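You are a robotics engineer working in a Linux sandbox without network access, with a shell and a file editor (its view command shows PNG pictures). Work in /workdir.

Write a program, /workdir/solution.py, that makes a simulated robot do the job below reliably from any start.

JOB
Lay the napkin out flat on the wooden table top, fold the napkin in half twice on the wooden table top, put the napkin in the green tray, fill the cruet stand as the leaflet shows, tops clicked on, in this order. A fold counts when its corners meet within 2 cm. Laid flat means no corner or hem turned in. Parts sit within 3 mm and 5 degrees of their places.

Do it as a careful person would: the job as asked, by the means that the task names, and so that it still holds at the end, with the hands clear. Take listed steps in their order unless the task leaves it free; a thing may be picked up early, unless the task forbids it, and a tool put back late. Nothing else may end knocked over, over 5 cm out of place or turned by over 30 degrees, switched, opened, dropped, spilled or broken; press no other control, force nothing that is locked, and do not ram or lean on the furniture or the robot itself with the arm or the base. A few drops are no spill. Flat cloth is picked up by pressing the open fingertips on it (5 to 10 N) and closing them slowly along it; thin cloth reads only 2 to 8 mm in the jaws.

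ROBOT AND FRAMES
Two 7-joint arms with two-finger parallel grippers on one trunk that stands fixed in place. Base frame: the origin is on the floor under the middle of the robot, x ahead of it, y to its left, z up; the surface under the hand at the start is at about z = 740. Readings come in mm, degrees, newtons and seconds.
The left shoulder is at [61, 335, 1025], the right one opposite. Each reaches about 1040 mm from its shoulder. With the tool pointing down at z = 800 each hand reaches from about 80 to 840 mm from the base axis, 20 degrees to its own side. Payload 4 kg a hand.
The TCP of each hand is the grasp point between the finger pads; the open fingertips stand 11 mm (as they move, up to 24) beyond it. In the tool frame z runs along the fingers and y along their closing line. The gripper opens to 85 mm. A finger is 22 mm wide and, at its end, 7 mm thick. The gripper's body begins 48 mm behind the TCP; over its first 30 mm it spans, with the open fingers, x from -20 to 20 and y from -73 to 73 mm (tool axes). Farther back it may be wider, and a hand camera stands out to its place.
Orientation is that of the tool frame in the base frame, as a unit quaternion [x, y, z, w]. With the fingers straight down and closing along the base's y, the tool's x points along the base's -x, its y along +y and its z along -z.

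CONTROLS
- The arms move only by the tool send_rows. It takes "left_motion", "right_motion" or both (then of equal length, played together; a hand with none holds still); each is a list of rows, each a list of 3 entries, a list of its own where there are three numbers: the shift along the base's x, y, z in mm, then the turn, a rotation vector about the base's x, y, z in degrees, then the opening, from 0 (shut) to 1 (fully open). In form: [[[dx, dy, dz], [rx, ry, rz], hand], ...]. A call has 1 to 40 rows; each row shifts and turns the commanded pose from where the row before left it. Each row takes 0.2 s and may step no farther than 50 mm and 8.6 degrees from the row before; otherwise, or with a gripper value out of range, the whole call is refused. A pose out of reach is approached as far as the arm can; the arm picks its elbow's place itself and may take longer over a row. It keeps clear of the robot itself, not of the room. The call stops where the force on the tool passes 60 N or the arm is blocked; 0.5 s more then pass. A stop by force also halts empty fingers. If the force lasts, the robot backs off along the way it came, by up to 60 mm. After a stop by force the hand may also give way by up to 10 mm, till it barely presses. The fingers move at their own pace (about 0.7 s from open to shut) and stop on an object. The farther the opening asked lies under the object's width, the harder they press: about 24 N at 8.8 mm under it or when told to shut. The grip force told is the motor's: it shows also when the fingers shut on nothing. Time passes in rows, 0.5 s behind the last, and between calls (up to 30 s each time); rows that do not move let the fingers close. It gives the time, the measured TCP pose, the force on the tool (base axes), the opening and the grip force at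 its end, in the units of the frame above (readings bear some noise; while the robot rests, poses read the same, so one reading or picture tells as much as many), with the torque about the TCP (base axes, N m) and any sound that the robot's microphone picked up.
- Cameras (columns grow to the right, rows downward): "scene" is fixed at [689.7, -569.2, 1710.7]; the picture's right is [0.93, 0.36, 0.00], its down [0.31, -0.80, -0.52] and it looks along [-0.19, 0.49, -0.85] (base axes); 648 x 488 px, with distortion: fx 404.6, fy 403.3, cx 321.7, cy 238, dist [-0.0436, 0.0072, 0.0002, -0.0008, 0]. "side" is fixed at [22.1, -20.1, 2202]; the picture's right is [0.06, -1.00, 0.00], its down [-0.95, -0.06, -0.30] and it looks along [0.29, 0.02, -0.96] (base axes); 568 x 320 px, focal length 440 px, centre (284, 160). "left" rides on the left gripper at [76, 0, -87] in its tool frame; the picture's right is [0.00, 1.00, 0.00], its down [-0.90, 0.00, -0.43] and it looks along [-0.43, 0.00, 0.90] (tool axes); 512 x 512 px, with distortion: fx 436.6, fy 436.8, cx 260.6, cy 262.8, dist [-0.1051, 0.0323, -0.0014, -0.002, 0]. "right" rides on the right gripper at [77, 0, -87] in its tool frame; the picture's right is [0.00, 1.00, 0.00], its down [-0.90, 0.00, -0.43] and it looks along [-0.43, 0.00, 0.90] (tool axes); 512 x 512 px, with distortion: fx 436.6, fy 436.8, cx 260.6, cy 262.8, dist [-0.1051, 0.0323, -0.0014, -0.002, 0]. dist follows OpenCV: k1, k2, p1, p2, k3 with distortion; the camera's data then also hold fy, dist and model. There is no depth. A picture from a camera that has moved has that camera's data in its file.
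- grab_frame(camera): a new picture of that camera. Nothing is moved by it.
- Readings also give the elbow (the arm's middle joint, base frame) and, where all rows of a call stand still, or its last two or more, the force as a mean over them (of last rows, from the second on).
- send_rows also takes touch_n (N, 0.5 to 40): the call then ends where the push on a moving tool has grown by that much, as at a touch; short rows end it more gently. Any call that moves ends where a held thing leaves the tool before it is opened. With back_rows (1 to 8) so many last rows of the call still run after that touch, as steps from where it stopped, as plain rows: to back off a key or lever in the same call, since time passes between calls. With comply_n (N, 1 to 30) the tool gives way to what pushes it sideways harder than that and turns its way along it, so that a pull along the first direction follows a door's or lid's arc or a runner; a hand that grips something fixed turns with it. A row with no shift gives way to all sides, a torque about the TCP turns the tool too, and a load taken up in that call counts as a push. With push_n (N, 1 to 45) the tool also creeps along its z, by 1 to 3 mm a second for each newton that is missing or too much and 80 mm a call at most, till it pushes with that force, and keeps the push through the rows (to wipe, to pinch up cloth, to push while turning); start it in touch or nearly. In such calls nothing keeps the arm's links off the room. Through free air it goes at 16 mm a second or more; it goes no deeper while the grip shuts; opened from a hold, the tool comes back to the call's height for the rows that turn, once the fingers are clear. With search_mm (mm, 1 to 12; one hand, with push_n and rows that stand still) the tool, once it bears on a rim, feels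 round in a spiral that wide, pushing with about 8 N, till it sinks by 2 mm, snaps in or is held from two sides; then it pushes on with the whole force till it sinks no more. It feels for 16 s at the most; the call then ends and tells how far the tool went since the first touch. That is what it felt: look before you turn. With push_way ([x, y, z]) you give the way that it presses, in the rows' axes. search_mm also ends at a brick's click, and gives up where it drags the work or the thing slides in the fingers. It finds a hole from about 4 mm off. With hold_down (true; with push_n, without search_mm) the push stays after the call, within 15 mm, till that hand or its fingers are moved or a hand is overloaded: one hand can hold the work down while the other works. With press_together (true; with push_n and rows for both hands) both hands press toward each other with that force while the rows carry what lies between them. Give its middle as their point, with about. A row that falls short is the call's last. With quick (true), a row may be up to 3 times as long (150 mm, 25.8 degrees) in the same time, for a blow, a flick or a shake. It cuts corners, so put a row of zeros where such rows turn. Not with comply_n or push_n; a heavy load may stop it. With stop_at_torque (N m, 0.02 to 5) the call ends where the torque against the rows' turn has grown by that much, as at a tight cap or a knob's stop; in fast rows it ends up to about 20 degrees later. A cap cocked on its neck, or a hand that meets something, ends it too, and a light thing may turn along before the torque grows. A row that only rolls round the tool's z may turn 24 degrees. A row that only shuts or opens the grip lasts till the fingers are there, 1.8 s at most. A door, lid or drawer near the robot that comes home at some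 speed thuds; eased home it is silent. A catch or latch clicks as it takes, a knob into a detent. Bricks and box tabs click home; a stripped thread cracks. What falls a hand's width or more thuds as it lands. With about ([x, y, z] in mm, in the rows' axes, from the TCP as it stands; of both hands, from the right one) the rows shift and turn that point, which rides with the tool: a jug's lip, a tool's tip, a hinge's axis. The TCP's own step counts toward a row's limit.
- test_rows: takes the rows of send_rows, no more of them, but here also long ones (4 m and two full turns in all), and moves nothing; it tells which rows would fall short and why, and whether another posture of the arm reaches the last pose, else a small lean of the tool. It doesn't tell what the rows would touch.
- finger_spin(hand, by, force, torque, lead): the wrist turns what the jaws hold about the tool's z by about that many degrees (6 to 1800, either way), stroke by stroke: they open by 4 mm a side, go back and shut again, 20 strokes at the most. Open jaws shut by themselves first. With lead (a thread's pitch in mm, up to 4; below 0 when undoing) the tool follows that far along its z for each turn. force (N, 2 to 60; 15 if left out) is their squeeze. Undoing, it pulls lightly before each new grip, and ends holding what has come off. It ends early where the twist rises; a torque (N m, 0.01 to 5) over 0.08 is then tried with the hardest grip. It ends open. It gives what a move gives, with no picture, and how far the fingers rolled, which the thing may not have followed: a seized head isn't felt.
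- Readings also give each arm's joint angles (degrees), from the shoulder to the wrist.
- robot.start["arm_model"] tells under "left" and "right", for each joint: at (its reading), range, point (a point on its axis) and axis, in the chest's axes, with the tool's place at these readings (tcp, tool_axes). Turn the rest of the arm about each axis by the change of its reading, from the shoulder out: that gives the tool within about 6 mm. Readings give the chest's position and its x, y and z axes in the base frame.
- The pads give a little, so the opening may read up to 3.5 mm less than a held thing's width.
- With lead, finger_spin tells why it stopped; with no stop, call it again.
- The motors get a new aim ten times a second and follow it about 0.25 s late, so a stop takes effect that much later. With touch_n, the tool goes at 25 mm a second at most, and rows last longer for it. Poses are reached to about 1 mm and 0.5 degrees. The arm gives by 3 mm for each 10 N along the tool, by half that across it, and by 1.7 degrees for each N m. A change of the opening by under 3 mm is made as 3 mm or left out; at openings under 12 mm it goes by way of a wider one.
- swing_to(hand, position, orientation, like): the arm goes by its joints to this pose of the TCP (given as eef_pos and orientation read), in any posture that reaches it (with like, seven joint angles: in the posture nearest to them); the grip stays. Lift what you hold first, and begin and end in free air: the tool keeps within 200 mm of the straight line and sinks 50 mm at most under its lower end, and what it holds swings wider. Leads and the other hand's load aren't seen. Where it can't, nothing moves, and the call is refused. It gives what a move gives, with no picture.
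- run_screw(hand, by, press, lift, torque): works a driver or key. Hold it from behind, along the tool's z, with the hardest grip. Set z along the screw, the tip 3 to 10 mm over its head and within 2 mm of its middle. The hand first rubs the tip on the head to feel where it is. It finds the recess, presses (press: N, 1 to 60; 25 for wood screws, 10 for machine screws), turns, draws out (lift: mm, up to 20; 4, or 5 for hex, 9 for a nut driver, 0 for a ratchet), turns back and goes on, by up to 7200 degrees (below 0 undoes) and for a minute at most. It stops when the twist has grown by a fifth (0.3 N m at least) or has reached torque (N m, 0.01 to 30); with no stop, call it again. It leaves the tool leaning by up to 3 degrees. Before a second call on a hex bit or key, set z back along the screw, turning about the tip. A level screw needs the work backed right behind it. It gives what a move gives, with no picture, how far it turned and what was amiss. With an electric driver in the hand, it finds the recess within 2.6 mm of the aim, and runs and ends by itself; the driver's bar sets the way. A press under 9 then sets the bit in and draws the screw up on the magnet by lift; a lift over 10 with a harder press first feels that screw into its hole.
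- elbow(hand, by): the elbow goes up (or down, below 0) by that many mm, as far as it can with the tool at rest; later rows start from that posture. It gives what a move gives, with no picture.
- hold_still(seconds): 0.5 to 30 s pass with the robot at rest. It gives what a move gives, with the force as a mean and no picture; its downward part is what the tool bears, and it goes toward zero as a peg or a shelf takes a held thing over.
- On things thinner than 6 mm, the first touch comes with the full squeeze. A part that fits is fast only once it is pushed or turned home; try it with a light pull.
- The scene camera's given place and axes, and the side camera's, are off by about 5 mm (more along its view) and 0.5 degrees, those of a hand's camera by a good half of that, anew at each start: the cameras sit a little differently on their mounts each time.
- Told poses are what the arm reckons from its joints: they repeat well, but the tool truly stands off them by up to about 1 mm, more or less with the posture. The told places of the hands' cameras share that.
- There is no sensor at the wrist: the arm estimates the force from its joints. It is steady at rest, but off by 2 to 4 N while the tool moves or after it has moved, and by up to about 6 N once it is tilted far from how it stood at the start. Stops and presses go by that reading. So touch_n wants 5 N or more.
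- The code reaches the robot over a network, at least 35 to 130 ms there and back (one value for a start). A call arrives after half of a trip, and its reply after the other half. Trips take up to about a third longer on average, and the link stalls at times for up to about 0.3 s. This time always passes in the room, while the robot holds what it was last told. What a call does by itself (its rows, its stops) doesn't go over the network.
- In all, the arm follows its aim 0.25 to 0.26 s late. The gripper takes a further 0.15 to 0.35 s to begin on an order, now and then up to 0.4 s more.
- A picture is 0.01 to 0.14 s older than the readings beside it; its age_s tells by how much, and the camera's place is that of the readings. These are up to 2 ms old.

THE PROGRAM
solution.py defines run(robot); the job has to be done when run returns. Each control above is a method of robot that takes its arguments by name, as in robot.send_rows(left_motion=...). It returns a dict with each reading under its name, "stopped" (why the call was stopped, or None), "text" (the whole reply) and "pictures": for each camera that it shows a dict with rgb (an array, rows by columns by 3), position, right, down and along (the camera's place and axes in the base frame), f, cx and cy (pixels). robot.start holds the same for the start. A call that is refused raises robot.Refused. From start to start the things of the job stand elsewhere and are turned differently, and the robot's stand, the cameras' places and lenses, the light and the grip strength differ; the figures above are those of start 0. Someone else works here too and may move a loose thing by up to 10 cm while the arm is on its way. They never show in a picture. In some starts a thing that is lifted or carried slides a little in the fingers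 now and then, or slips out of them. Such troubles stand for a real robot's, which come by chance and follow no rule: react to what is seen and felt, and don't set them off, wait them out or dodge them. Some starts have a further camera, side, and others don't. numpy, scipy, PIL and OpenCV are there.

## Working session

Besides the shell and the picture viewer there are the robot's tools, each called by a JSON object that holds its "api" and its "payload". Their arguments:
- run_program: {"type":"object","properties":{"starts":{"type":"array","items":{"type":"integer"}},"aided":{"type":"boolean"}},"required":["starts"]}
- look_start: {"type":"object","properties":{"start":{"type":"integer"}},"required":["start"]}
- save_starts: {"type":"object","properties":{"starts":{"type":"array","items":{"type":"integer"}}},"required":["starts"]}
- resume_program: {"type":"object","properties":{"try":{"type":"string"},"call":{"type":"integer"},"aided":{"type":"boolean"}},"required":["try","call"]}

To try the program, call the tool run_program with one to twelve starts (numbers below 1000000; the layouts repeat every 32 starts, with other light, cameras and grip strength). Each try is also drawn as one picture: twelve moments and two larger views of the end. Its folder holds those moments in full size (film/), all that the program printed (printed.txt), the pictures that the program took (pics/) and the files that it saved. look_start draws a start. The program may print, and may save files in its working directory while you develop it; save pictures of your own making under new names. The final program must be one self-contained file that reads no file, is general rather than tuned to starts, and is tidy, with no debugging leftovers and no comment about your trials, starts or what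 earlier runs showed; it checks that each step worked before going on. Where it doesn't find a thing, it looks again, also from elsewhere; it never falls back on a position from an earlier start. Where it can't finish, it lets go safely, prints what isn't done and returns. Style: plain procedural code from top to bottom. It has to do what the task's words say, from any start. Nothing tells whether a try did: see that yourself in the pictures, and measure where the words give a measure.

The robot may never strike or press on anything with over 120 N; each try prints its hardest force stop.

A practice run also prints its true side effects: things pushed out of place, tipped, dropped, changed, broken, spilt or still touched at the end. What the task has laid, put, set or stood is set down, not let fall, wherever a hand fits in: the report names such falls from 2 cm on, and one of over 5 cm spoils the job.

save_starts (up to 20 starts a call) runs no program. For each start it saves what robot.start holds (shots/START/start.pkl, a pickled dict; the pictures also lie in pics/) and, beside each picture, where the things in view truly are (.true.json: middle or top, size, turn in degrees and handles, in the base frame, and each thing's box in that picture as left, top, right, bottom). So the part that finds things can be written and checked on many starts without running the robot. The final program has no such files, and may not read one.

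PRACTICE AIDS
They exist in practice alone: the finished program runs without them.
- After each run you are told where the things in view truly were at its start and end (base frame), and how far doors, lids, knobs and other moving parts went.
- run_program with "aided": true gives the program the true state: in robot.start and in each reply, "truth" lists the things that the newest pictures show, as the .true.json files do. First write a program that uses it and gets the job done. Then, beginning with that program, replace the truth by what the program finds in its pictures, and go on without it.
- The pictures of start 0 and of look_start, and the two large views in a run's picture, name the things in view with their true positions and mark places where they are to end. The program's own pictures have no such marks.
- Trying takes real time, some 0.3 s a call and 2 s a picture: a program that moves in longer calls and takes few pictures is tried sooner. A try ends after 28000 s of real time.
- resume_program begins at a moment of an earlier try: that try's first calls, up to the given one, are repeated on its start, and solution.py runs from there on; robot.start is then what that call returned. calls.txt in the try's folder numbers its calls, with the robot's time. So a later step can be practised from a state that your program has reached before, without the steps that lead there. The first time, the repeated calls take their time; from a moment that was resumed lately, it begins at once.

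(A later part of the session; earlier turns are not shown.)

{"api": "run_program", "payload": {"starts": [551,552,556,560,561,564,565,567,568,570,575,547], "aided": true}}

```text
start 551: the program ran to its end; ended at 393 s after 328 calls; force stops 0; side effects: none; picture: runs/082_start551/film.png
truly, at the start (base frame, mm): napkin middle [595.0, -165.0, 755.0], its own corners [[556.0, -138.0, 741.0], [596.0, -73.0, 744.0], [733.0, -154.0, 741.0], [512.0, -264.0, 741.0]], 36% lying open; wooden table top top [735.0, -335.0, 740.0], turned -90.0 degrees; napkin tray top [493.0, 130.0, 745.0], turned -94.0 degrees; cruet stand middle [444.0, -418.0, 761.0], turned 35.0 degrees; oil cruet middle [724.0, -279.0, 794.0], turned -40.0 degrees; vinegar cruet middle [682.0, -620.0, 794.0], turned 0.0 degrees; cheese shaker middle [652.0, -395.0, 784.0], turned 177.0 degrees; chili shaker middle [627.0, -475.0, 784.0], turned -90.0 degrees; pourer middle [568.0, -708.0, 753.0], turned -178.0 degrees; pourer middle [491.0, -634.0, 753.0], turned -155.0 degrees; shaker top middle [610.0, -557.0, 756.0], turned -90.0 degrees; shaker top middle [824.0, -559.0, 748.0], turned -24.0 degrees; green tray middle [493.0, 130.0, 751.0], turned -94.0 degrees; white serving board middle [575.0, -475.0, 744.0], turned -90.0 degrees
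truly, at the end (base frame, mm): napkin middle [474.0, 138.0, 771.0], its own corners [[404.0, 165.0, 746.0], [451.0, 159.0, 746.0], [542.0, 179.0, 746.0], [441.0, 95.0, 746.0]], 18% lying open; wooden table top top [735.0, -335.0, 740.0], turned -90.0 degrees; napkin tray top [493.0, 130.0, 745.0], turned -94.0 degrees; cruet stand middle [458.0, -470.0, 761.0], turned 35.0 degrees; oil cruet middle [466.0, -422.0, 807.0], turned -41.0 degrees; vinegar cruet middle [505.0, -478.0, 807.0], turned 15.0 degrees; cheese shaker middle [409.0, -461.0, 789.0], turned -169.0 degrees; chili shaker middle [451.0, -518.0, 789.0], turned -90.0 degrees; pourer middle [466.0, -422.0, 870.0], turned -19.0 degrees; pourer middle [505.0, -478.0, 869.0], turned -26.0 degrees; shaker top middle [409.0, -461.0, 823.0], turned -93.0 degrees; shaker top middle [451.0, -518.0, 823.0], turned -38.0 degrees; white serving board middle [575.0, -475.0, 744.0], turned -90.0 degrees; green tray middle [493.0, 130.0, 751.0], turned -94.0 degrees; yellow t-shirt middle [705.0, 579.0, 742.0], its own corners (two of the hem, then the upper outer ends) [[872.0, 810.0, 742.0], [539.0, 810.0, 742.0], [453.0, 464.0, 743.0], [957.0, 464.0, 743.0]], the middle of its top edge [705.0, 376.0, 742.0], 100% lying open

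start 552: the program ran to its end; ended at 405 s after 314 calls; force stops 0; side effects: none; picture: runs/082_start552/film.png
truly, at the start (base frame, mm): napkin middle [546.0, -46.0, 759.0], its own corners [[508.0, -17.0, 741.0], [540.0, 32.0, 758.0], [685.0, -20.0, 741.0], [489.0, -123.0, 741.0]], 29% lying open; wooden table top top [685.0, -185.0, 740.0], turned -90.0 degrees; napkin tray top [442.0, 267.0, 745.0], turned -95.0 degrees; cruet stand middle [450.0, -285.0, 761.0], turned -90.0 degrees; oil cruet middle [577.0, -160.0, 794.0], turned -118.0 degrees; vinegar cruet middle [640.0, -330.0, 802.0], turned 167.0 degrees; cheese shaker middle [611.0, -254.0, 784.0], turned -123.0 degrees; chili shaker middle [783.0, -349.0, 776.0], turned 75.0 degrees; pourer middle [381.0, -401.0, 761.0], turned 5.0 degrees; pourer middle [420.0, -418.0, 761.0], turned 98.0 degrees; shaker top middle [558.0, -343.0, 756.0], turned 95.0 degrees; shaker top middle [699.0, -451.0, 752.0], turned -119.0 degrees; white serving board middle [525.0, -325.0, 744.0], turned -90.0 degrees; green tray middle [442.0, 267.0, 751.0], turned -95.0 degrees; cruet leaflet middle [815.0, -85.0, 873.0], turned -90.0 degrees
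truly, at the end (base frame, mm): napkin middle [420.0, 274.0, 768.0], its own corners [[355.0, 276.0, 746.0], [395.0, 259.0, 746.0], [479.0, 355.0, 746.0], [371.0, 210.0, 747.0]], 23% lying open; wooden table top top [685.0, -185.0, 740.0], turned -90.0 degrees; napkin tray top [442.0, 267.0, 745.0], turned -95.0 degrees; cruet stand middle [450.0, -281.0, 761.0], turned -91.0 degrees; oil cruet middle [485.0, -247.0, 807.0], turned -101.0 degrees; vinegar cruet middle [483.0, -314.0, 807.0], turned -149.0 degrees; cheese shaker middle [417.0, -246.0, 789.0], turned -94.0 degrees; chili shaker middle [414.0, -313.0, 789.0], turned 168.0 degrees; pourer middle [483.0, -314.0, 869.0], turned -138.0 degrees; pourer middle [485.0, -247.0, 869.0], turned 91.0 degrees; shaker top middle [417.0, -246.0, 823.0], turned 128.0 degrees; shaker top middle [414.0, -313.0, 823.0], turned -72.0 degrees; white serving board middle [525.0, -325.0, 744.0], turned -90.0 degrees; green tray middle [442.0, 267.0, 751.0], turned -95.0 degrees

start 556: the program ran to its end; ended at 490 s after 369 calls; force stops 0; side effects: none; picture: runs/082_start556/film.png
truly, at the start (base frame, mm): napkin middle [481.0, -6.0, 756.0], its own corners [[465.0, 27.0, 741.0], [510.0, 72.0, 750.0], [627.0, -11.0, 746.0], [418.0, -89.0, 741.0]], 32% lying open; wooden table top top [685.0, -135.0, 740.0], turned -90.0 degrees; napkin tray top [417.0, 305.0, 745.0], turned -96.0 degrees; cruet stand middle [406.0, -177.0, 761.0], turned -77.0 degrees; oil cruet middle [662.0, -184.0, 802.0], turned 77.0 degrees; vinegar cruet middle [660.0, -275.0, 802.0], turned -90.0 degrees; cheese shaker middle [573.0, -110.0, 776.0], turned -15.0 degrees; chili shaker middle [786.0, -353.0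, 776.0], turned 8.0 degrees; pourer middle [385.0, -376.0, 761.0], turned -21.0 degrees; pourer middle [509.0, -345.0, 761.0], turned 150.0 degrees; shaker top middle [560.0, -357.0, 756.0], turned -90.0 degrees; shaker top middle [629.0, -441.0, 748.0], turned 48.0 degrees; white serving board middle [525.0, -275.0, 744.0], turned -90.0 degrees; green tray middle [417.0, 305.0, 751.0], turned -96.0 degrees; cruet leaflet middle [812.0, -59.0, 873.0], turned -90.0 degrees
truly, at the end (base frame, mm): napkin middle [393.0, 315.0, 767.0], its own corners [[324.0, 330.0, 746.0], [387.0, 298.0, 746.0], [515.0, 305.0, 746.0], [321.0, 293.0, 746.0]], 21% lying open; wooden table top top [685.0, -135.0, 740.0], turned -90.0 degrees; napkin tray top [417.0, 305.0, 745.0], turned -96.0 degrees; cruet stand middle [465.0, -490.0, 753.0], turned -82.0 degrees; oil cruet middle [494.0, -452.0, 799.0], turned 43.0 degrees; vinegar cruet middle [505.0, -520.0, 799.0], turned -136.0 degrees; cheese shaker middle [428.0, -460.0, 781.0], turned -33.0 degrees; chili shaker middle [436.0, -529.0, 781.0], turned 90.0 degrees; pourer middle [505.0, -519.0, 862.0], turned -16.0 degrees; pourer middle [494.0, -452.0, 861.0], turned -163.0 degrees; shaker top middle [428.0, -460.0, 814.0], turned -131.0 degrees; shaker top middle [436.0, -529.0, 814.0], turned 21.0 degrees; green tray middle [417.0, 305.0, 751.0], turned -96.0 degrees; white serving board middle [525.0, -275.0, 744.0], turned -90.0 degrees

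start 560: the program crashed; ended at 584 s after 444 calls; force stops 0; side effects: none; picture: runs/082_start560/film.png
truly, at the start (base frame, mm): napkin middle [522.0, -86.0, 760.0], its own corners [[479.0, -62.0, 740.0], [530.0, -3.0, 747.0], [674.0, -57.0, 741.0], [446.0, -188.0, 772.0]], 37% lying open; wooden table top top [685.0, -185.0, 740.0], turned -90.0 degrees; napkin tray top [420.0, 278.0, 745.0], turned -91.0 degrees; cruet stand middle [500.0, -180.0, 759.0], turned 71.0 degrees; oil cruet middle [672.0, -271.0, 802.0], turned 152.0 degrees; vinegar cruet middle [811.0, -365.0, 794.0], turned 76.0 degrees; cheese shaker middle [667.0, -162.0, 776.0], turned 168.0 degrees; chili shaker middle [767.0, -442.0, 776.0], turned -91.0 degrees; pourer middle [452.0, -500.0, 753.0], turned -141.0 degrees; pourer middle [505.0, -428.0, 761.0], turned 109.0 degrees; shaker top middle [560.0, -407.0, 756.0], turned -90.0 degrees; shaker top middle [634.0, -509.0, 748.0], turned 158.0 degrees; white serving board middle [525.0, -325.0, 744.0], turned -90.0 degrees; green tray middle [420.0, 278.0, 751.0], turned -91.0 degrees; cruet leaflet middle [815.0, -85.0, 873.0], turned -90.0 degrees
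truly, at the end (base frame, mm): napkin middle [416.0, 280.0, 768.0], its own corners [[349.0, 319.0, 745.0], [430.0, 291.0, 750.0], [448.0, 207.0, 746.0], [375.0, 225.0, 745.0]], 17% lying open; wooden table top top [685.0, -185.0, 740.0], turned -90.0 degrees; napkin tray top [420.0, 278.0, 745.0], turned -91.0 degrees; cruet stand middle [447.0, -321.0, 761.0], turned 65.0 degrees; oil cruet middle [432.0, -277.0, 807.0], turned 164.0 degrees; vinegar cruet middle [491.0, -305.0, 807.0], turned 54.0 degrees; cheese shaker middle [402.0, -338.0, 789.0], turned -166.0 degrees; chili shaker middle [462.0, -365.0, 789.0], turned -61.0 degrees; pourer middle [491.0, -305.0, 870.0], turned 12.0 degrees; pourer middle [432.0, -277.0, 869.0], turned 44.0 degrees; shaker top middle [560.0, -407.0, 756.0], turned -90.0 degrees; shaker top middle [634.0, -509.0, 748.0], turned 158.0 degrees; white serving board middle [525.0, -325.0, 744.0], turned -90.0 degrees; green tray middle [420.0, 278.0, 751.0], turned -91.0 degrees
Traceback (most recent call last):
  File "solution.py", line 2295, in run
    for h in HANDS: rest(h)
                    ~~~~^^^
  File "solution.py", line 797, in rest
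    state["reply"] = state["robot"].swing_to(hand=hand, **pose, like=[0, 20, 0, 80, 0, 80, 0])
                     ~~~~~~~~~~~~~~~~~~~~~~~^^^^^^^^^^^^^^^^^^^^^^^^^^^^^^^^^^^^^^^^^^^^^^^^^^
  File "solution.py", line 2174, in call
    r=getattr(s.r,name)(**k); X['calls']+=1
Refused: it found no way there; nothing moved

start 561: the program ran to its end; ended at 500 s after 367 calls; force stops 0; side effects: none; picture: runs/082_start561/film.png
truly, at the start (base frame, mm): napkin middle [438.0, -137.0, 754.0], its own corners [[405.0, -104.0, 741.0], [432.0, -39.0, 750.0], [559.0, -101.0, 741.0], [364.0, -230.0, 741.0]], 34% lying open; wooden table top top [585.0, -285.0, 740.0], turned -90.0 degrees; napkin tray top [348.0, 163.0, 745.0], turned -93.0 degrees; cruet stand middle [347.0, -292.0, 760.0], turned 63.0 degrees; oil cruet middle [549.0, -237.0, 762.0], turned -2.0 degrees; vinegar cruet middle [673.0, -580.0, 794.0], turned -160.0 degrees; cheese shaker middle [477.0, -345.0, 784.0], turned -90.0 degrees; chili shaker middle [525.0, -594.0, 762.0], turned 1.0 degrees; pourer middle [287.0, -427.0, 761.0], turned 86.0 degrees; pourer middle [395.0, -448.0, 761.0], turned 38.0 degrees; shaker top middle [447.0, -461.0, 756.0], turned 10.0 degrees; shaker top middle [652.0, -463.0, 748.0], turned 172.0 degrees; green tray middle [348.0, 163.0, 751.0], turned -93.0 degrees; white serving board middle [425.0, -425.0, 744.0], turned -90.0 degrees
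truly, at the end (base frame, mm): napkin middle [340.0, 170.0, 770.0], its own corners [[298.0, 201.0, 745.0], [321.0, 161.0, 749.0], [383.0, 198.0, 746.0], [320.0, 77.0, 747.0]], 19% lying open; wooden table top top [585.0, -285.0, 740.0], turned -90.0 degrees; napkin tray top [348.0, 163.0, 745.0], turned -93.0 degrees; cruet stand middle [345.0, -640.0, 753.0], turned 62.0 degrees; oil cruet middle [333.0, -593.0, 799.0], turned -146.0 degrees; vinegar cruet middle [391.0, -625.0, 799.0], turned 170.0 degrees; cheese shaker middle [300.0, -654.0, 781.0], turned -166.0 degrees; chili shaker middle [360.0, -686.0, 781.0], turned -85.0 degrees; pourer middle [333.0, -593.0, 861.0], turned -32.0 degrees; pourer middle [392.0, -625.0, 862.0], turned 65.0 degrees; shaker top middle [301.0, -654.0, 815.0], turned -49.0 degrees; shaker top middle [360.0, -686.0, 814.0], turned 124.0 degrees; white serving board middle [425.0, -425.0, 744.0], turned -90.0 degrees; yellow t-shirt middle [555.0, 629.0, 742.0], its own corners (two of the hem, then the upper outer ends) [[722.0, 860.0, 742.0], [389.0, 860.0, 742.0], [303.0, 514.0, 743.0], [807.0, 514.0, 743.0]], the middle of its top edge [555.0, 426.0, 742.0], 100% lying open; green tray middle [348.0, 163.0, 751.0], turned -93.0 degrees; cruet leaflet middle [754.0, -182.0, 873.0], turned -84.0 degrees

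start 564: the program ran to its end; ended at 398 s after 319 calls; force stops 0; side effects: none; picture: runs/082_start564/film.png
truly, at the start (base frame, mm): napkin middle [489.0, -153.0, 755.0], its own corners [[446.0, -117.0, 741.0], [505.0, -62.0, 746.0], [645.0, -133.0, 741.0], [428.0, -257.0, 741.0]], 35% lying open; wooden table top top [585.0, -285.0, 740.0], turned -90.0 degrees; napkin tray top [319.0, 152.0, 745.0], turned -97.0 degrees; cruet stand middle [350.0, -385.0, 761.0], turned -90.0 degrees; oil cruet middle [577.0, -255.0, 794.0], turned -76.0 degrees; vinegar cruet middle [506.0, -443.0, 802.0], turned 1.0 degrees; cheese shaker middle [468.0, -313.0, 784.0], turned 17.0 degrees; chili shaker middle [676.0, -584.0, 776.0], turned 144.0 degrees; pourer middle [418.0, -600.0, 753.0], turned -32.0 degrees; pourer middle [427.0, -660.0, 753.0], turned 43.0 degrees; shaker top middle [460.0, -507.0, 756.0], turned -90.0 degrees; shaker top middle [676.0, -488.0, 748.0], turned -134.0 degrees; white serving board middle [425.0, -425.0, 744.0], turned -90.0 degrees; cruet leaflet middle [751.0, -187.0, 873.0], turned -96.0 degrees; green tray middle [319.0, 152.0, 751.0], turned -97.0 degrees
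truly, at the end (base frame, mm): napkin middle [291.0, 155.0, 773.0], its own corners [[248.0, 188.0, 746.0], [300.0, 158.0, 746.0], [421.0, 187.0, 746.0], [276.0, 76.0, 746.0]], 22% lying open; wooden table top top [585.0, -285.0, 740.0], turned -90.0 degrees; napkin tray top [319.0, 152.0, 745.0], turned -97.0 degrees; cruet stand middle [309.0, -725.0, 753.0], turned -89.0 degrees; oil cruet middle [342.0, -691.0, 799.0], turned -121.0 degrees; vinegar cruet middle [343.0, -759.0, 799.0], turned -44.0 degrees; cheese shaker middle [275.0, -692.0, 781.0], turned 2.0 degrees; chili shaker middle [277.0, -761.0, 781.0], turned 132.0 degrees; pourer middle [343.0, -759.0, 861.0], turned 154.0 degrees; pourer middle [342.0, -691.0, 861.0], turned 12.0 degrees; shaker top middle [275.0, -692.0, 814.0], turned -104.0 degrees; shaker top middle [277.0, -761.0, 814.0], turned -167.0 degrees; white serving board middle [425.0, -425.0, 744.0], turned -90.0 degrees; yellow t-shirt middle [555.0, 629.0, 742.0], its own corners (two of the hem, then the upper outer ends) [[722.0, 860.0, 742.0], [389.0, 860.0, 742.0], [303.0, 514.0, 743.0], [807.0, 514.0, 743.0]], the middle of its top edge [555.0, 426.0, 742.0], 100% lying open; green tray middle [319.0, 152.0, 751.0], turned -97.0 degrees; cruet leaflet middle [751.0, -187.0, 873.0], turned -96.0 degrees

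start 565: the program ran to its end; ended at 506 s after 430 calls; force stops 0; side effects: none; picture: runs/082_start565/film.png
truly, at the start (base frame, mm): napkin middle [448.0, -28.0, 754.0], its own corners [[425.0, 10.0, 741.0], [473.0, 49.0, 769.0], [588.0, -18.0, 741.0], [373.0, -118.0, 741.0]], 34% lying open; wooden table top top [685.0, -185.0, 740.0], turned -90.0 degrees; napkin tray top [458.0, 308.0, 745.0], turned -88.0 degrees; cruet stand middle [450.0, -285.0, 761.0], turned -90.0 degrees; oil cruet middle [557.0, -149.0, 794.0], turned -166.0 degrees; vinegar cruet middle [580.0, -523.0, 794.0], turned -85.0 degrees; cheese shaker middle [644.0, -231.0, 784.0], turned 170.0 degrees; chili shaker middle [562.0, -319.0, 784.0], turned 56.0 degrees; pourer middle [503.0, -527.0, 753.0], turned 74.0 degrees; pourer middle [440.0, -530.0, 753.0], turned 68.0 degrees; shaker top middle [549.0, -422.0, 756.0], turned 5.0 degrees; shaker top middle [764.0, -344.0, 748.0], turned -21.0 degrees; white serving board middle [525.0, -325.0, 744.0], turned -90.0 degrees; green tray middle [458.0, 308.0, 751.0], turned -88.0 degrees; cruet leaflet middle [860.0, -68.0, 873.0], turned -78.0 degrees
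truly, at the end (base frame, mm): napkin middle [442.0, 308.0, 771.0], its own corners [[439.0, 393.0, 746.0], [425.0, 242.0, 746.0], [541.0, 324.0, 746.0], [408.0, 251.0, 755.0]], 16% lying open; wooden table top top [685.0, -185.0, 740.0], turned -90.0 degrees; napkin tray top [458.0, 308.0, 745.0], turned -88.0 degrees; cruet stand middle [451.0, -285.0, 761.0], turned -90.0 degrees; oil cruet middle [486.0, -250.0, 807.0], turned -151.0 degrees; vinegar cruet middle [486.0, -319.0, 807.0], turned -25.0 degrees; cheese shaker middle [416.0, -251.0, 789.0], turned -176.0 degrees; chili shaker middle [418.0, -319.0, 789.0], turned 101.0 degrees; pourer middle [486.0, -319.0, 869.0], turned -14.0 degrees; pourer middle [486.0, -250.0, 869.0], turned 84.0 degrees; shaker top middle [418.0, -319.0, 822.0], turned 64.0 degrees; shaker top middle [416.0, -251.0, 823.0], turned 9.0 degrees; green tray middle [458.0, 308.0, 751.0], turned -88.0 degrees; white serving board middle [525.0, -325.0, 744.0], turned -90.0 degrees

start 567: the program ran to its end; ended at 595 s after 360 calls; force stops 0; side effects: none; picture: runs/082_start567/film.png
truly, at the start (base frame, mm): napkin middle [595.0, -207.0, 760.0], its own corners [[559.0, -180.0, 741.0], [609.0, -121.0, 744.0], [732.0, -206.0, 741.0], [509.0, -313.0, 776.0]], 35% lying open; wooden table top top [735.0, -285.0, 740.0], turned -90.0 degrees; napkin tray top [470.0, 215.0, 745.0], turned -84.0 degrees; cruet stand middle [512.0, -316.0, 761.0], turned -91.0 degrees; oil cruet middle [728.0, -238.0, 794.0], turned 130.0 degrees; vinegar cruet middle [847.0, -483.0, 794.0], turned -118.0 degrees; cheese shaker middle [694.0, -348.0, 784.0], turned -133.0 degrees; chili shaker middle [692.0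, -611.0, 776.0], turned 51.0 degrees; pourer middle [552.0, -528.0, 761.0], turned 94.0 degrees; pourer middle [573.0, -433.0, 761.0], turned 142.0 degrees; shaker top middle [610.0, -507.0, 756.0], turned -90.0 degrees; shaker top middle [714.0, -455.0, 756.0], turned 143.0 degrees; green tray middle [470.0, 215.0, 751.0], turned -84.0 degrees; white serving board middle [575.0, -425.0, 744.0], turned -90.0 degrees
truly, at the end (base frame, mm): napkin middle [463.0, 215.0, 768.0], its own corners [[417.0, 273.0, 746.0], [439.0, 216.0, 746.0], [570.0, 257.0, 746.0], [413.0, 190.0, 746.0]], 21% lying open; wooden table top top [735.0, -285.0, 740.0], turned -90.0 degrees; napkin tray top [470.0, 215.0, 745.0], turned -84.0 degrees; cruet stand middle [477.0, -651.0, 753.0], turned -100.0 degrees; oil cruet middle [535.0, -557.0, 762.0], turned -89.0 degrees; vinegar cruet middle [505.0, -689.0, 799.0], turned -150.0 degrees; cheese shaker middle [449.0, -610.0, 781.0], turned -149.0 degrees; chili shaker middle [692.0, -611.0, 776.0], turned 51.0 degrees; pourer middle [550.0, -496.0, 761.0], turned 94.0 degrees; pourer middle [573.0, -433.0, 761.0], turned 142.0 degrees; shaker top middle [610.0, -507.0, 756.0], turned -90.0 degrees; shaker top middle [714.0, -455.0, 756.0], turned 143.0 degrees; white serving board middle [575.0, -425.0, 744.0], turned -90.0 degrees; green tray middle [470.0, 215.0, 751.0], turned -84.0 degrees; yellow t-shirt middle [705.0, 629.0, 742.0], its own corners (two of the hem, then the upper outer ends) [[871.0, 861.0, 742.0], [538.0, 861.0, 742.0], [452.0, 514.0, 743.0], [957.0, 514.0, 743.0]], the middle of its top edge [705.0, 426.0, 742.0], 100% lying open

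start 568: the program ran to its end; ended at 423 s after 344 calls; force stops 0; side effects: none; picture: runs/082_start568/film.png
truly, at the start (base frame, mm): napkin middle [596.0, -117.0, 756.0], its own corners [[558.0, -92.0, 741.0], [599.0, -32.0, 746.0], [746.0, -91.0, 741.0], [537.0, -216.0, 744.0]], 35% lying open; wooden table top top [735.0, -285.0, 740.0], turned -90.0 degrees; napkin tray top [472.0, 190.0, 745.0], turned -90.0 degrees; cruet stand middle [506.0, -365.0, 761.0], turned 7.0 degrees; oil cruet middle [610.0, -250.0, 794.0], turned -97.0 degrees; vinegar cruet middle [837.0, -447.0, 762.0], turned -84.0 degrees; cheese shaker middle [695.0, -326.0, 784.0], turned 150.0 degrees; chili shaker middle [631.0, -453.0, 784.0], turned -105.0 degrees; pourer middle [478.0, -596.0, 753.0], turned 24.0 degrees; pourer middle [413.0, -525.0, 761.0], turned -95.0 degrees; shaker top middle [610.0, -594.0, 748.0], turned -25.0 degrees; shaker top middle [718.0, -530.0, 756.0], turned -31.0 degrees; green tray middle [472.0, 190.0, 751.0], turned -90.0 degrees
truly, at the end (base frame, mm): napkin middle [452.0, 202.0, 770.0], its own corners [[446.0, 278.0, 746.0], [423.0, 180.0, 747.0], [501.0, 220.0, 746.0], [405.0, 158.0, 746.0]], 18% lying open; wooden table top top [735.0, -285.0, 740.0], turned -90.0 degrees; napkin tray top [472.0, 190.0, 745.0], turned -90.0 degrees; cruet stand middle [466.0, -420.0, 761.0], turned 6.0 degrees; oil cruet middle [496.0, -382.0, 807.0], turned -80.0 degrees; vinegar cruet middle [505.0, -450.0, 807.0], turned -11.0 degrees; cheese shaker middle [428.0, -389.0, 789.0], turned 153.0 degrees; chili shaker middle [437.0, -456.0, 789.0], turned -137.0 degrees; pourer middle [505.0, -450.0, 869.0],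 turned -154.0 degrees; pourer middle [496.0, -383.0, 870.0], turned 13.0 degrees; shaker top middle [437.0, -456.0, 823.0], turned -25.0 degrees; shaker top middle [428.0, -389.0, 822.0], turned -48.0 degrees; white serving board middle [575.0, -425.0, 744.0], turned -90.0 degrees; green tray middle [472.0, 190.0, 751.0], turned -90.0 degrees; yellow t-shirt middle [705.0, 629.0, 742.0], its own corners (two of the hem, then the upper outer ends) [[871.0, 861.0, 742.0], [538.0, 861.0, 742.0], [452.0, 514.0, 743.0], [957.0, 514.0, 743.0]], the middle of its top edge [705.0, 426.0, 742.0], 100% lying open

start 570: the program ran to its end; ended at 450 s after 362 calls; force stops 0; side effects: none; picture: runs/082_start570/film.png
truly, at the start (base frame, mm): napkin middle [361.0, -60.0, 757.0], its own corners [[343.0, -26.0, 740.0], [390.0, 6.0, 753.0], [485.0, -87.0, 741.0], [289.0, -145.0, 741.0]], 28% lying open; wooden table top top [585.0, -235.0, 740.0], turned -90.0 degrees; napkin tray top [314.0, 250.0, 745.0], turned -84.0 degrees; cruet stand middle [306.0, -338.0, 761.0], turned 161.0 degrees; oil cruet middle [561.0, -181.0, 762.0], turned 4.0 degrees; vinegar cruet middle [555.0, -386.0, 802.0], turned -60.0 degrees; cheese shaker middle [489.0, -260.0, 784.0], turned 105.0 degrees; chili shaker middle [530.0, -557.0, 762.0], turned 2.0 degrees; pourer middle [340.0, -585.0, 753.0], turned -108.0 degrees; pourer middle [386.0, -483.0, 761.0], turned 26.0 degrees; shaker top middle [448.0, -502.0, 753.0], turned 65.0 degrees; shaker top middle [697.0, -467.0, 748.0], turned -160.0 degrees; white serving board middle [417.0, -375.0, 744.0], turned -88.0 degrees; cruet leaflet middle [748.0, -175.0, 873.0], turned -99.0 degrees
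truly, at the end (base frame, mm): napkin middle [303.0, 258.0, 769.0], its own corners [[235.0, 310.0, 751.0], [312.0, 253.0, 746.0], [388.0, 302.0, 753.0], [258.0, 205.0, 747.0]], 17% lying open; wooden table top top [585.0, -235.0, 740.0], turned -90.0 degrees; napkin tray top [314.0, 250.0, 745.0], turned -84.0 degrees; cruet stand middle [425.0, -678.0, 753.0], turned 161.0 degrees; oil cruet middle [403.0, -635.0, 799.0], turned 34.0 degrees; vinegar cruet middle [469.0, -659.0, 799.0], turned -105.0 degrees; cheese shaker middle [382.0, -701.0, 781.0], turned 29.0 degrees; chili shaker middle [446.0, -723.0, 781.0], turned 124.0 degrees; pourer middle [469.0, -659.0, 861.0], turned 86.0 degrees; pourer middle [403.0, -635.0, 861.0], turned -40.0 degrees; shaker top middle [446.0, -723.0, 814.0], turned 50.0 degrees; shaker top middle [382.0, -701.0, 814.0], turned 154.0 degrees; white serving board middle [417.0, -375.0, 744.0], turned -88.0 degrees; green tray middle [314.0, 250.0, 751.0], turned -84.0 degrees; yellow t-shirt middle [555.0, 679.0, 742.0], its own corners (two of the hem, then the upper outer ends) [[722.0, 910.0, 742.0], [389.0, 910.0, 742.0], [303.0, 564.0, 743.0], [807.0, 564.0, 743.0]], the middle of its top edge [555.0, 476.0, 742.0], 100% lying open; cruet leaflet middle [748.0, -175.0, 873.0], turned -99.0 degrees

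start 575: the program ran to its end; ended at 394 s after 320 calls; force stops 0; side effects: none; picture: runs/082_start575/film.png
truly, at the start (base frame, mm): napkin middle [604.0, -171.0, 754.0], its own corners [[565.0, -126.0, 741.0], [620.0, -77.0, 741.0], [761.0, -181.0, 741.0], [512.0, -261.0, 741.0]], 37% lying open; wooden table top top [735.0, -335.0, 740.0], turned -90.0 degrees; napkin tray top [476.0, 109.0, 745.0], turned -78.0 degrees; cruet stand middle [445.0, -416.0, 761.0], turned 165.0 degrees; oil cruet middle [710.0, -395.0, 802.0], turned -90.0 degrees; vinegar cruet middle [787.0, -667.0, 794.0], turned 81.0 degrees; cheese shaker middle [615.0, -319.0, 776.0], turned 47.0 degrees; chili shaker middle [611.0, -476.0, 784.0], turned 82.0 degrees; pourer middle [415.0, -580.0, 761.0], turned 145.0 degrees; pourer middle [575.0, -545.0, 761.0], turned 50.0 degrees; shaker top middle [609.0, -642.0, 748.0], turned 27.0 degrees; shaker top middle [729.0, -547.0, 756.0], turned -117.0 degrees; green tray middle [476.0, 109.0, 751.0], turned -78.0 degrees
truly, at the end (base frame, mm): napkin middle [452.0, 117.0, 768.0], its own corners [[414.0, 175.0, 746.0], [404.0, 68.0, 746.0], [535.0, 147.0, 746.0], [377.0, 72.0, 745.0]], 20% lying open; wooden table top top [735.0, -335.0, 740.0], turned -90.0 degrees; napkin tray top [476.0, 109.0, 745.0], turned -78.0 degrees; cruet stand middle [459.0, -694.0, 753.0], turned 165.0 degrees; oil cruet middle [435.0, -653.0, 799.0], turned -104.0 degrees; vinegar cruet middle [501.0, -671.0, 799.0], turned 78.0 degrees; cheese shaker middle [418.0, -719.0, 781.0], turned -2.0 degrees; chili shaker middle [484.0, -737.0, 781.0], turned 37.0 degrees; pourer middle [435.0, -653.0, 861.0], turned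 -95.0 degrees; pourer middle [501.0, -671.0, 861.0], turned 77.0 degrees; shaker top middle [418.0, -719.0, 815.0], turned -3.0 degrees; shaker top middle [484.0, -737.0, 814.0], turned -160.0 degrees; white serving board middle [575.0, -475.0, 744.0], turned -90.0 degrees; green tray middle [476.0, 109.0, 751.0], turned -78.0 degrees; yellow t-shirt middle [705.0, 579.0, 742.0], its own corners (two of the hem, then the upper outer ends) [[871.0, 811.0, 742.0], [538.0, 811.0, 742.0], [452.0, 464.0, 743.0], [957.0, 464.0, 743.0]], the middle of its top edge [705.0, 376.0, 742.0], 100% lying open

start 547: the program ran to its end; ended at 369 s after 316 calls; force stops 0; side effects: none; picture: runs/082_start547/film.png
truly, at the start (base frame, mm): napkin middle [455.0, -94.0, 756.0], its own corners [[414.0, -71.0, 740.0], [464.0, -16.0, 741.0], [616.0, -64.0, 742.0], [394.0, -199.0, 741.0]], 34% lying open; wooden table top top [585.0, -235.0, 740.0], turned -90.0 degrees; napkin tray top [355.0, 223.0, 745.0], turned -94.0 degrees; cruet stand middle [308.0, -298.0, 761.0], turned 88.0 degrees; oil cruet middle [578.0, -226.0, 794.0], turned -173.0 degrees; vinegar cruet middle [469.0, -390.0, 802.0], turned -11.0 degrees; cheese shaker middle [481.0, -210.0, 776.0], turned 92.0 degrees; chili shaker middle [667.0, -466.0, 776.0], turned 38.0 degrees; pourer middle [374.0, -429.0, 761.0], turned -103.0 degrees; pourer middle [335.0, -539.0, 753.0], turned -107.0 degrees; shaker top middle [453.0, -556.0, 748.0], turned 115.0 degrees; shaker top middle [542.0, -434.0, 756.0], turned 83.0 degrees; white serving board middle [425.0, -375.0, 744.0], turned -90.0 degrees; cruet leaflet middle [739.0, -141.0, 873.0], turned -84.0 degrees; green tray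 middle [355.0, 223.0, 751.0], turned -94.0 degrees
truly, at the end (base frame, mm): napkin middle [329.0, 221.0, 771.0], its own corners [[262.0, 270.0, 746.0], [340.0, 195.0, 746.0], [396.0, 227.0, 746.0], [298.0, 144.0, 746.0]], 18% lying open; wooden table top top [585.0, -235.0, 740.0], turned -90.0 degrees; napkin tray top [355.0, 223.0, 745.0], turned -94.0 degrees; cruet stand middle [303.0, -677.0, 753.0], turned 87.0 degrees; oil cruet middle [340.0, -645.0, 799.0], turned 142.0 degrees; vinegar cruet middle [336.0, -712.0, 799.0], turned -71.0 degrees; cheese shaker middle [272.0, -642.0, 781.0], turned 2.0 degrees; chili shaker middle [267.0, -711.0, 781.0], turned 8.0 degrees; pourer middle [339.0, -645.0, 862.0], turned 14.0 degrees; pourer middle [336.0, -712.0, 861.0], turned -171.0 degrees; shaker top middle [267.0, -711.0, 815.0], turned 100.0 degrees; shaker top middle [272.0, -641.0, 815.0], turned 53.0 degrees; white serving board middle [425.0, -375.0, 744.0], turned -90.0 degrees; green tray middle [355.0, 223.0, 751.0], turned -94.0 degrees; yellow t-shirt middle [555.0, 679.0, 742.0], its own corners (two of the hem, then the upper outer ends) [[721.0, 911.0, 742.0], [388.0, 911.0, 742.0], [302.0, 564.0, 743.0], [807.0, 564.0, 743.0]], the middle of its top edge [555.0, 476.0, 742.0], 100% lying open; cruet leaflet middle [739.0, -141.0, 873.0], turned -84.0 degrees
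```

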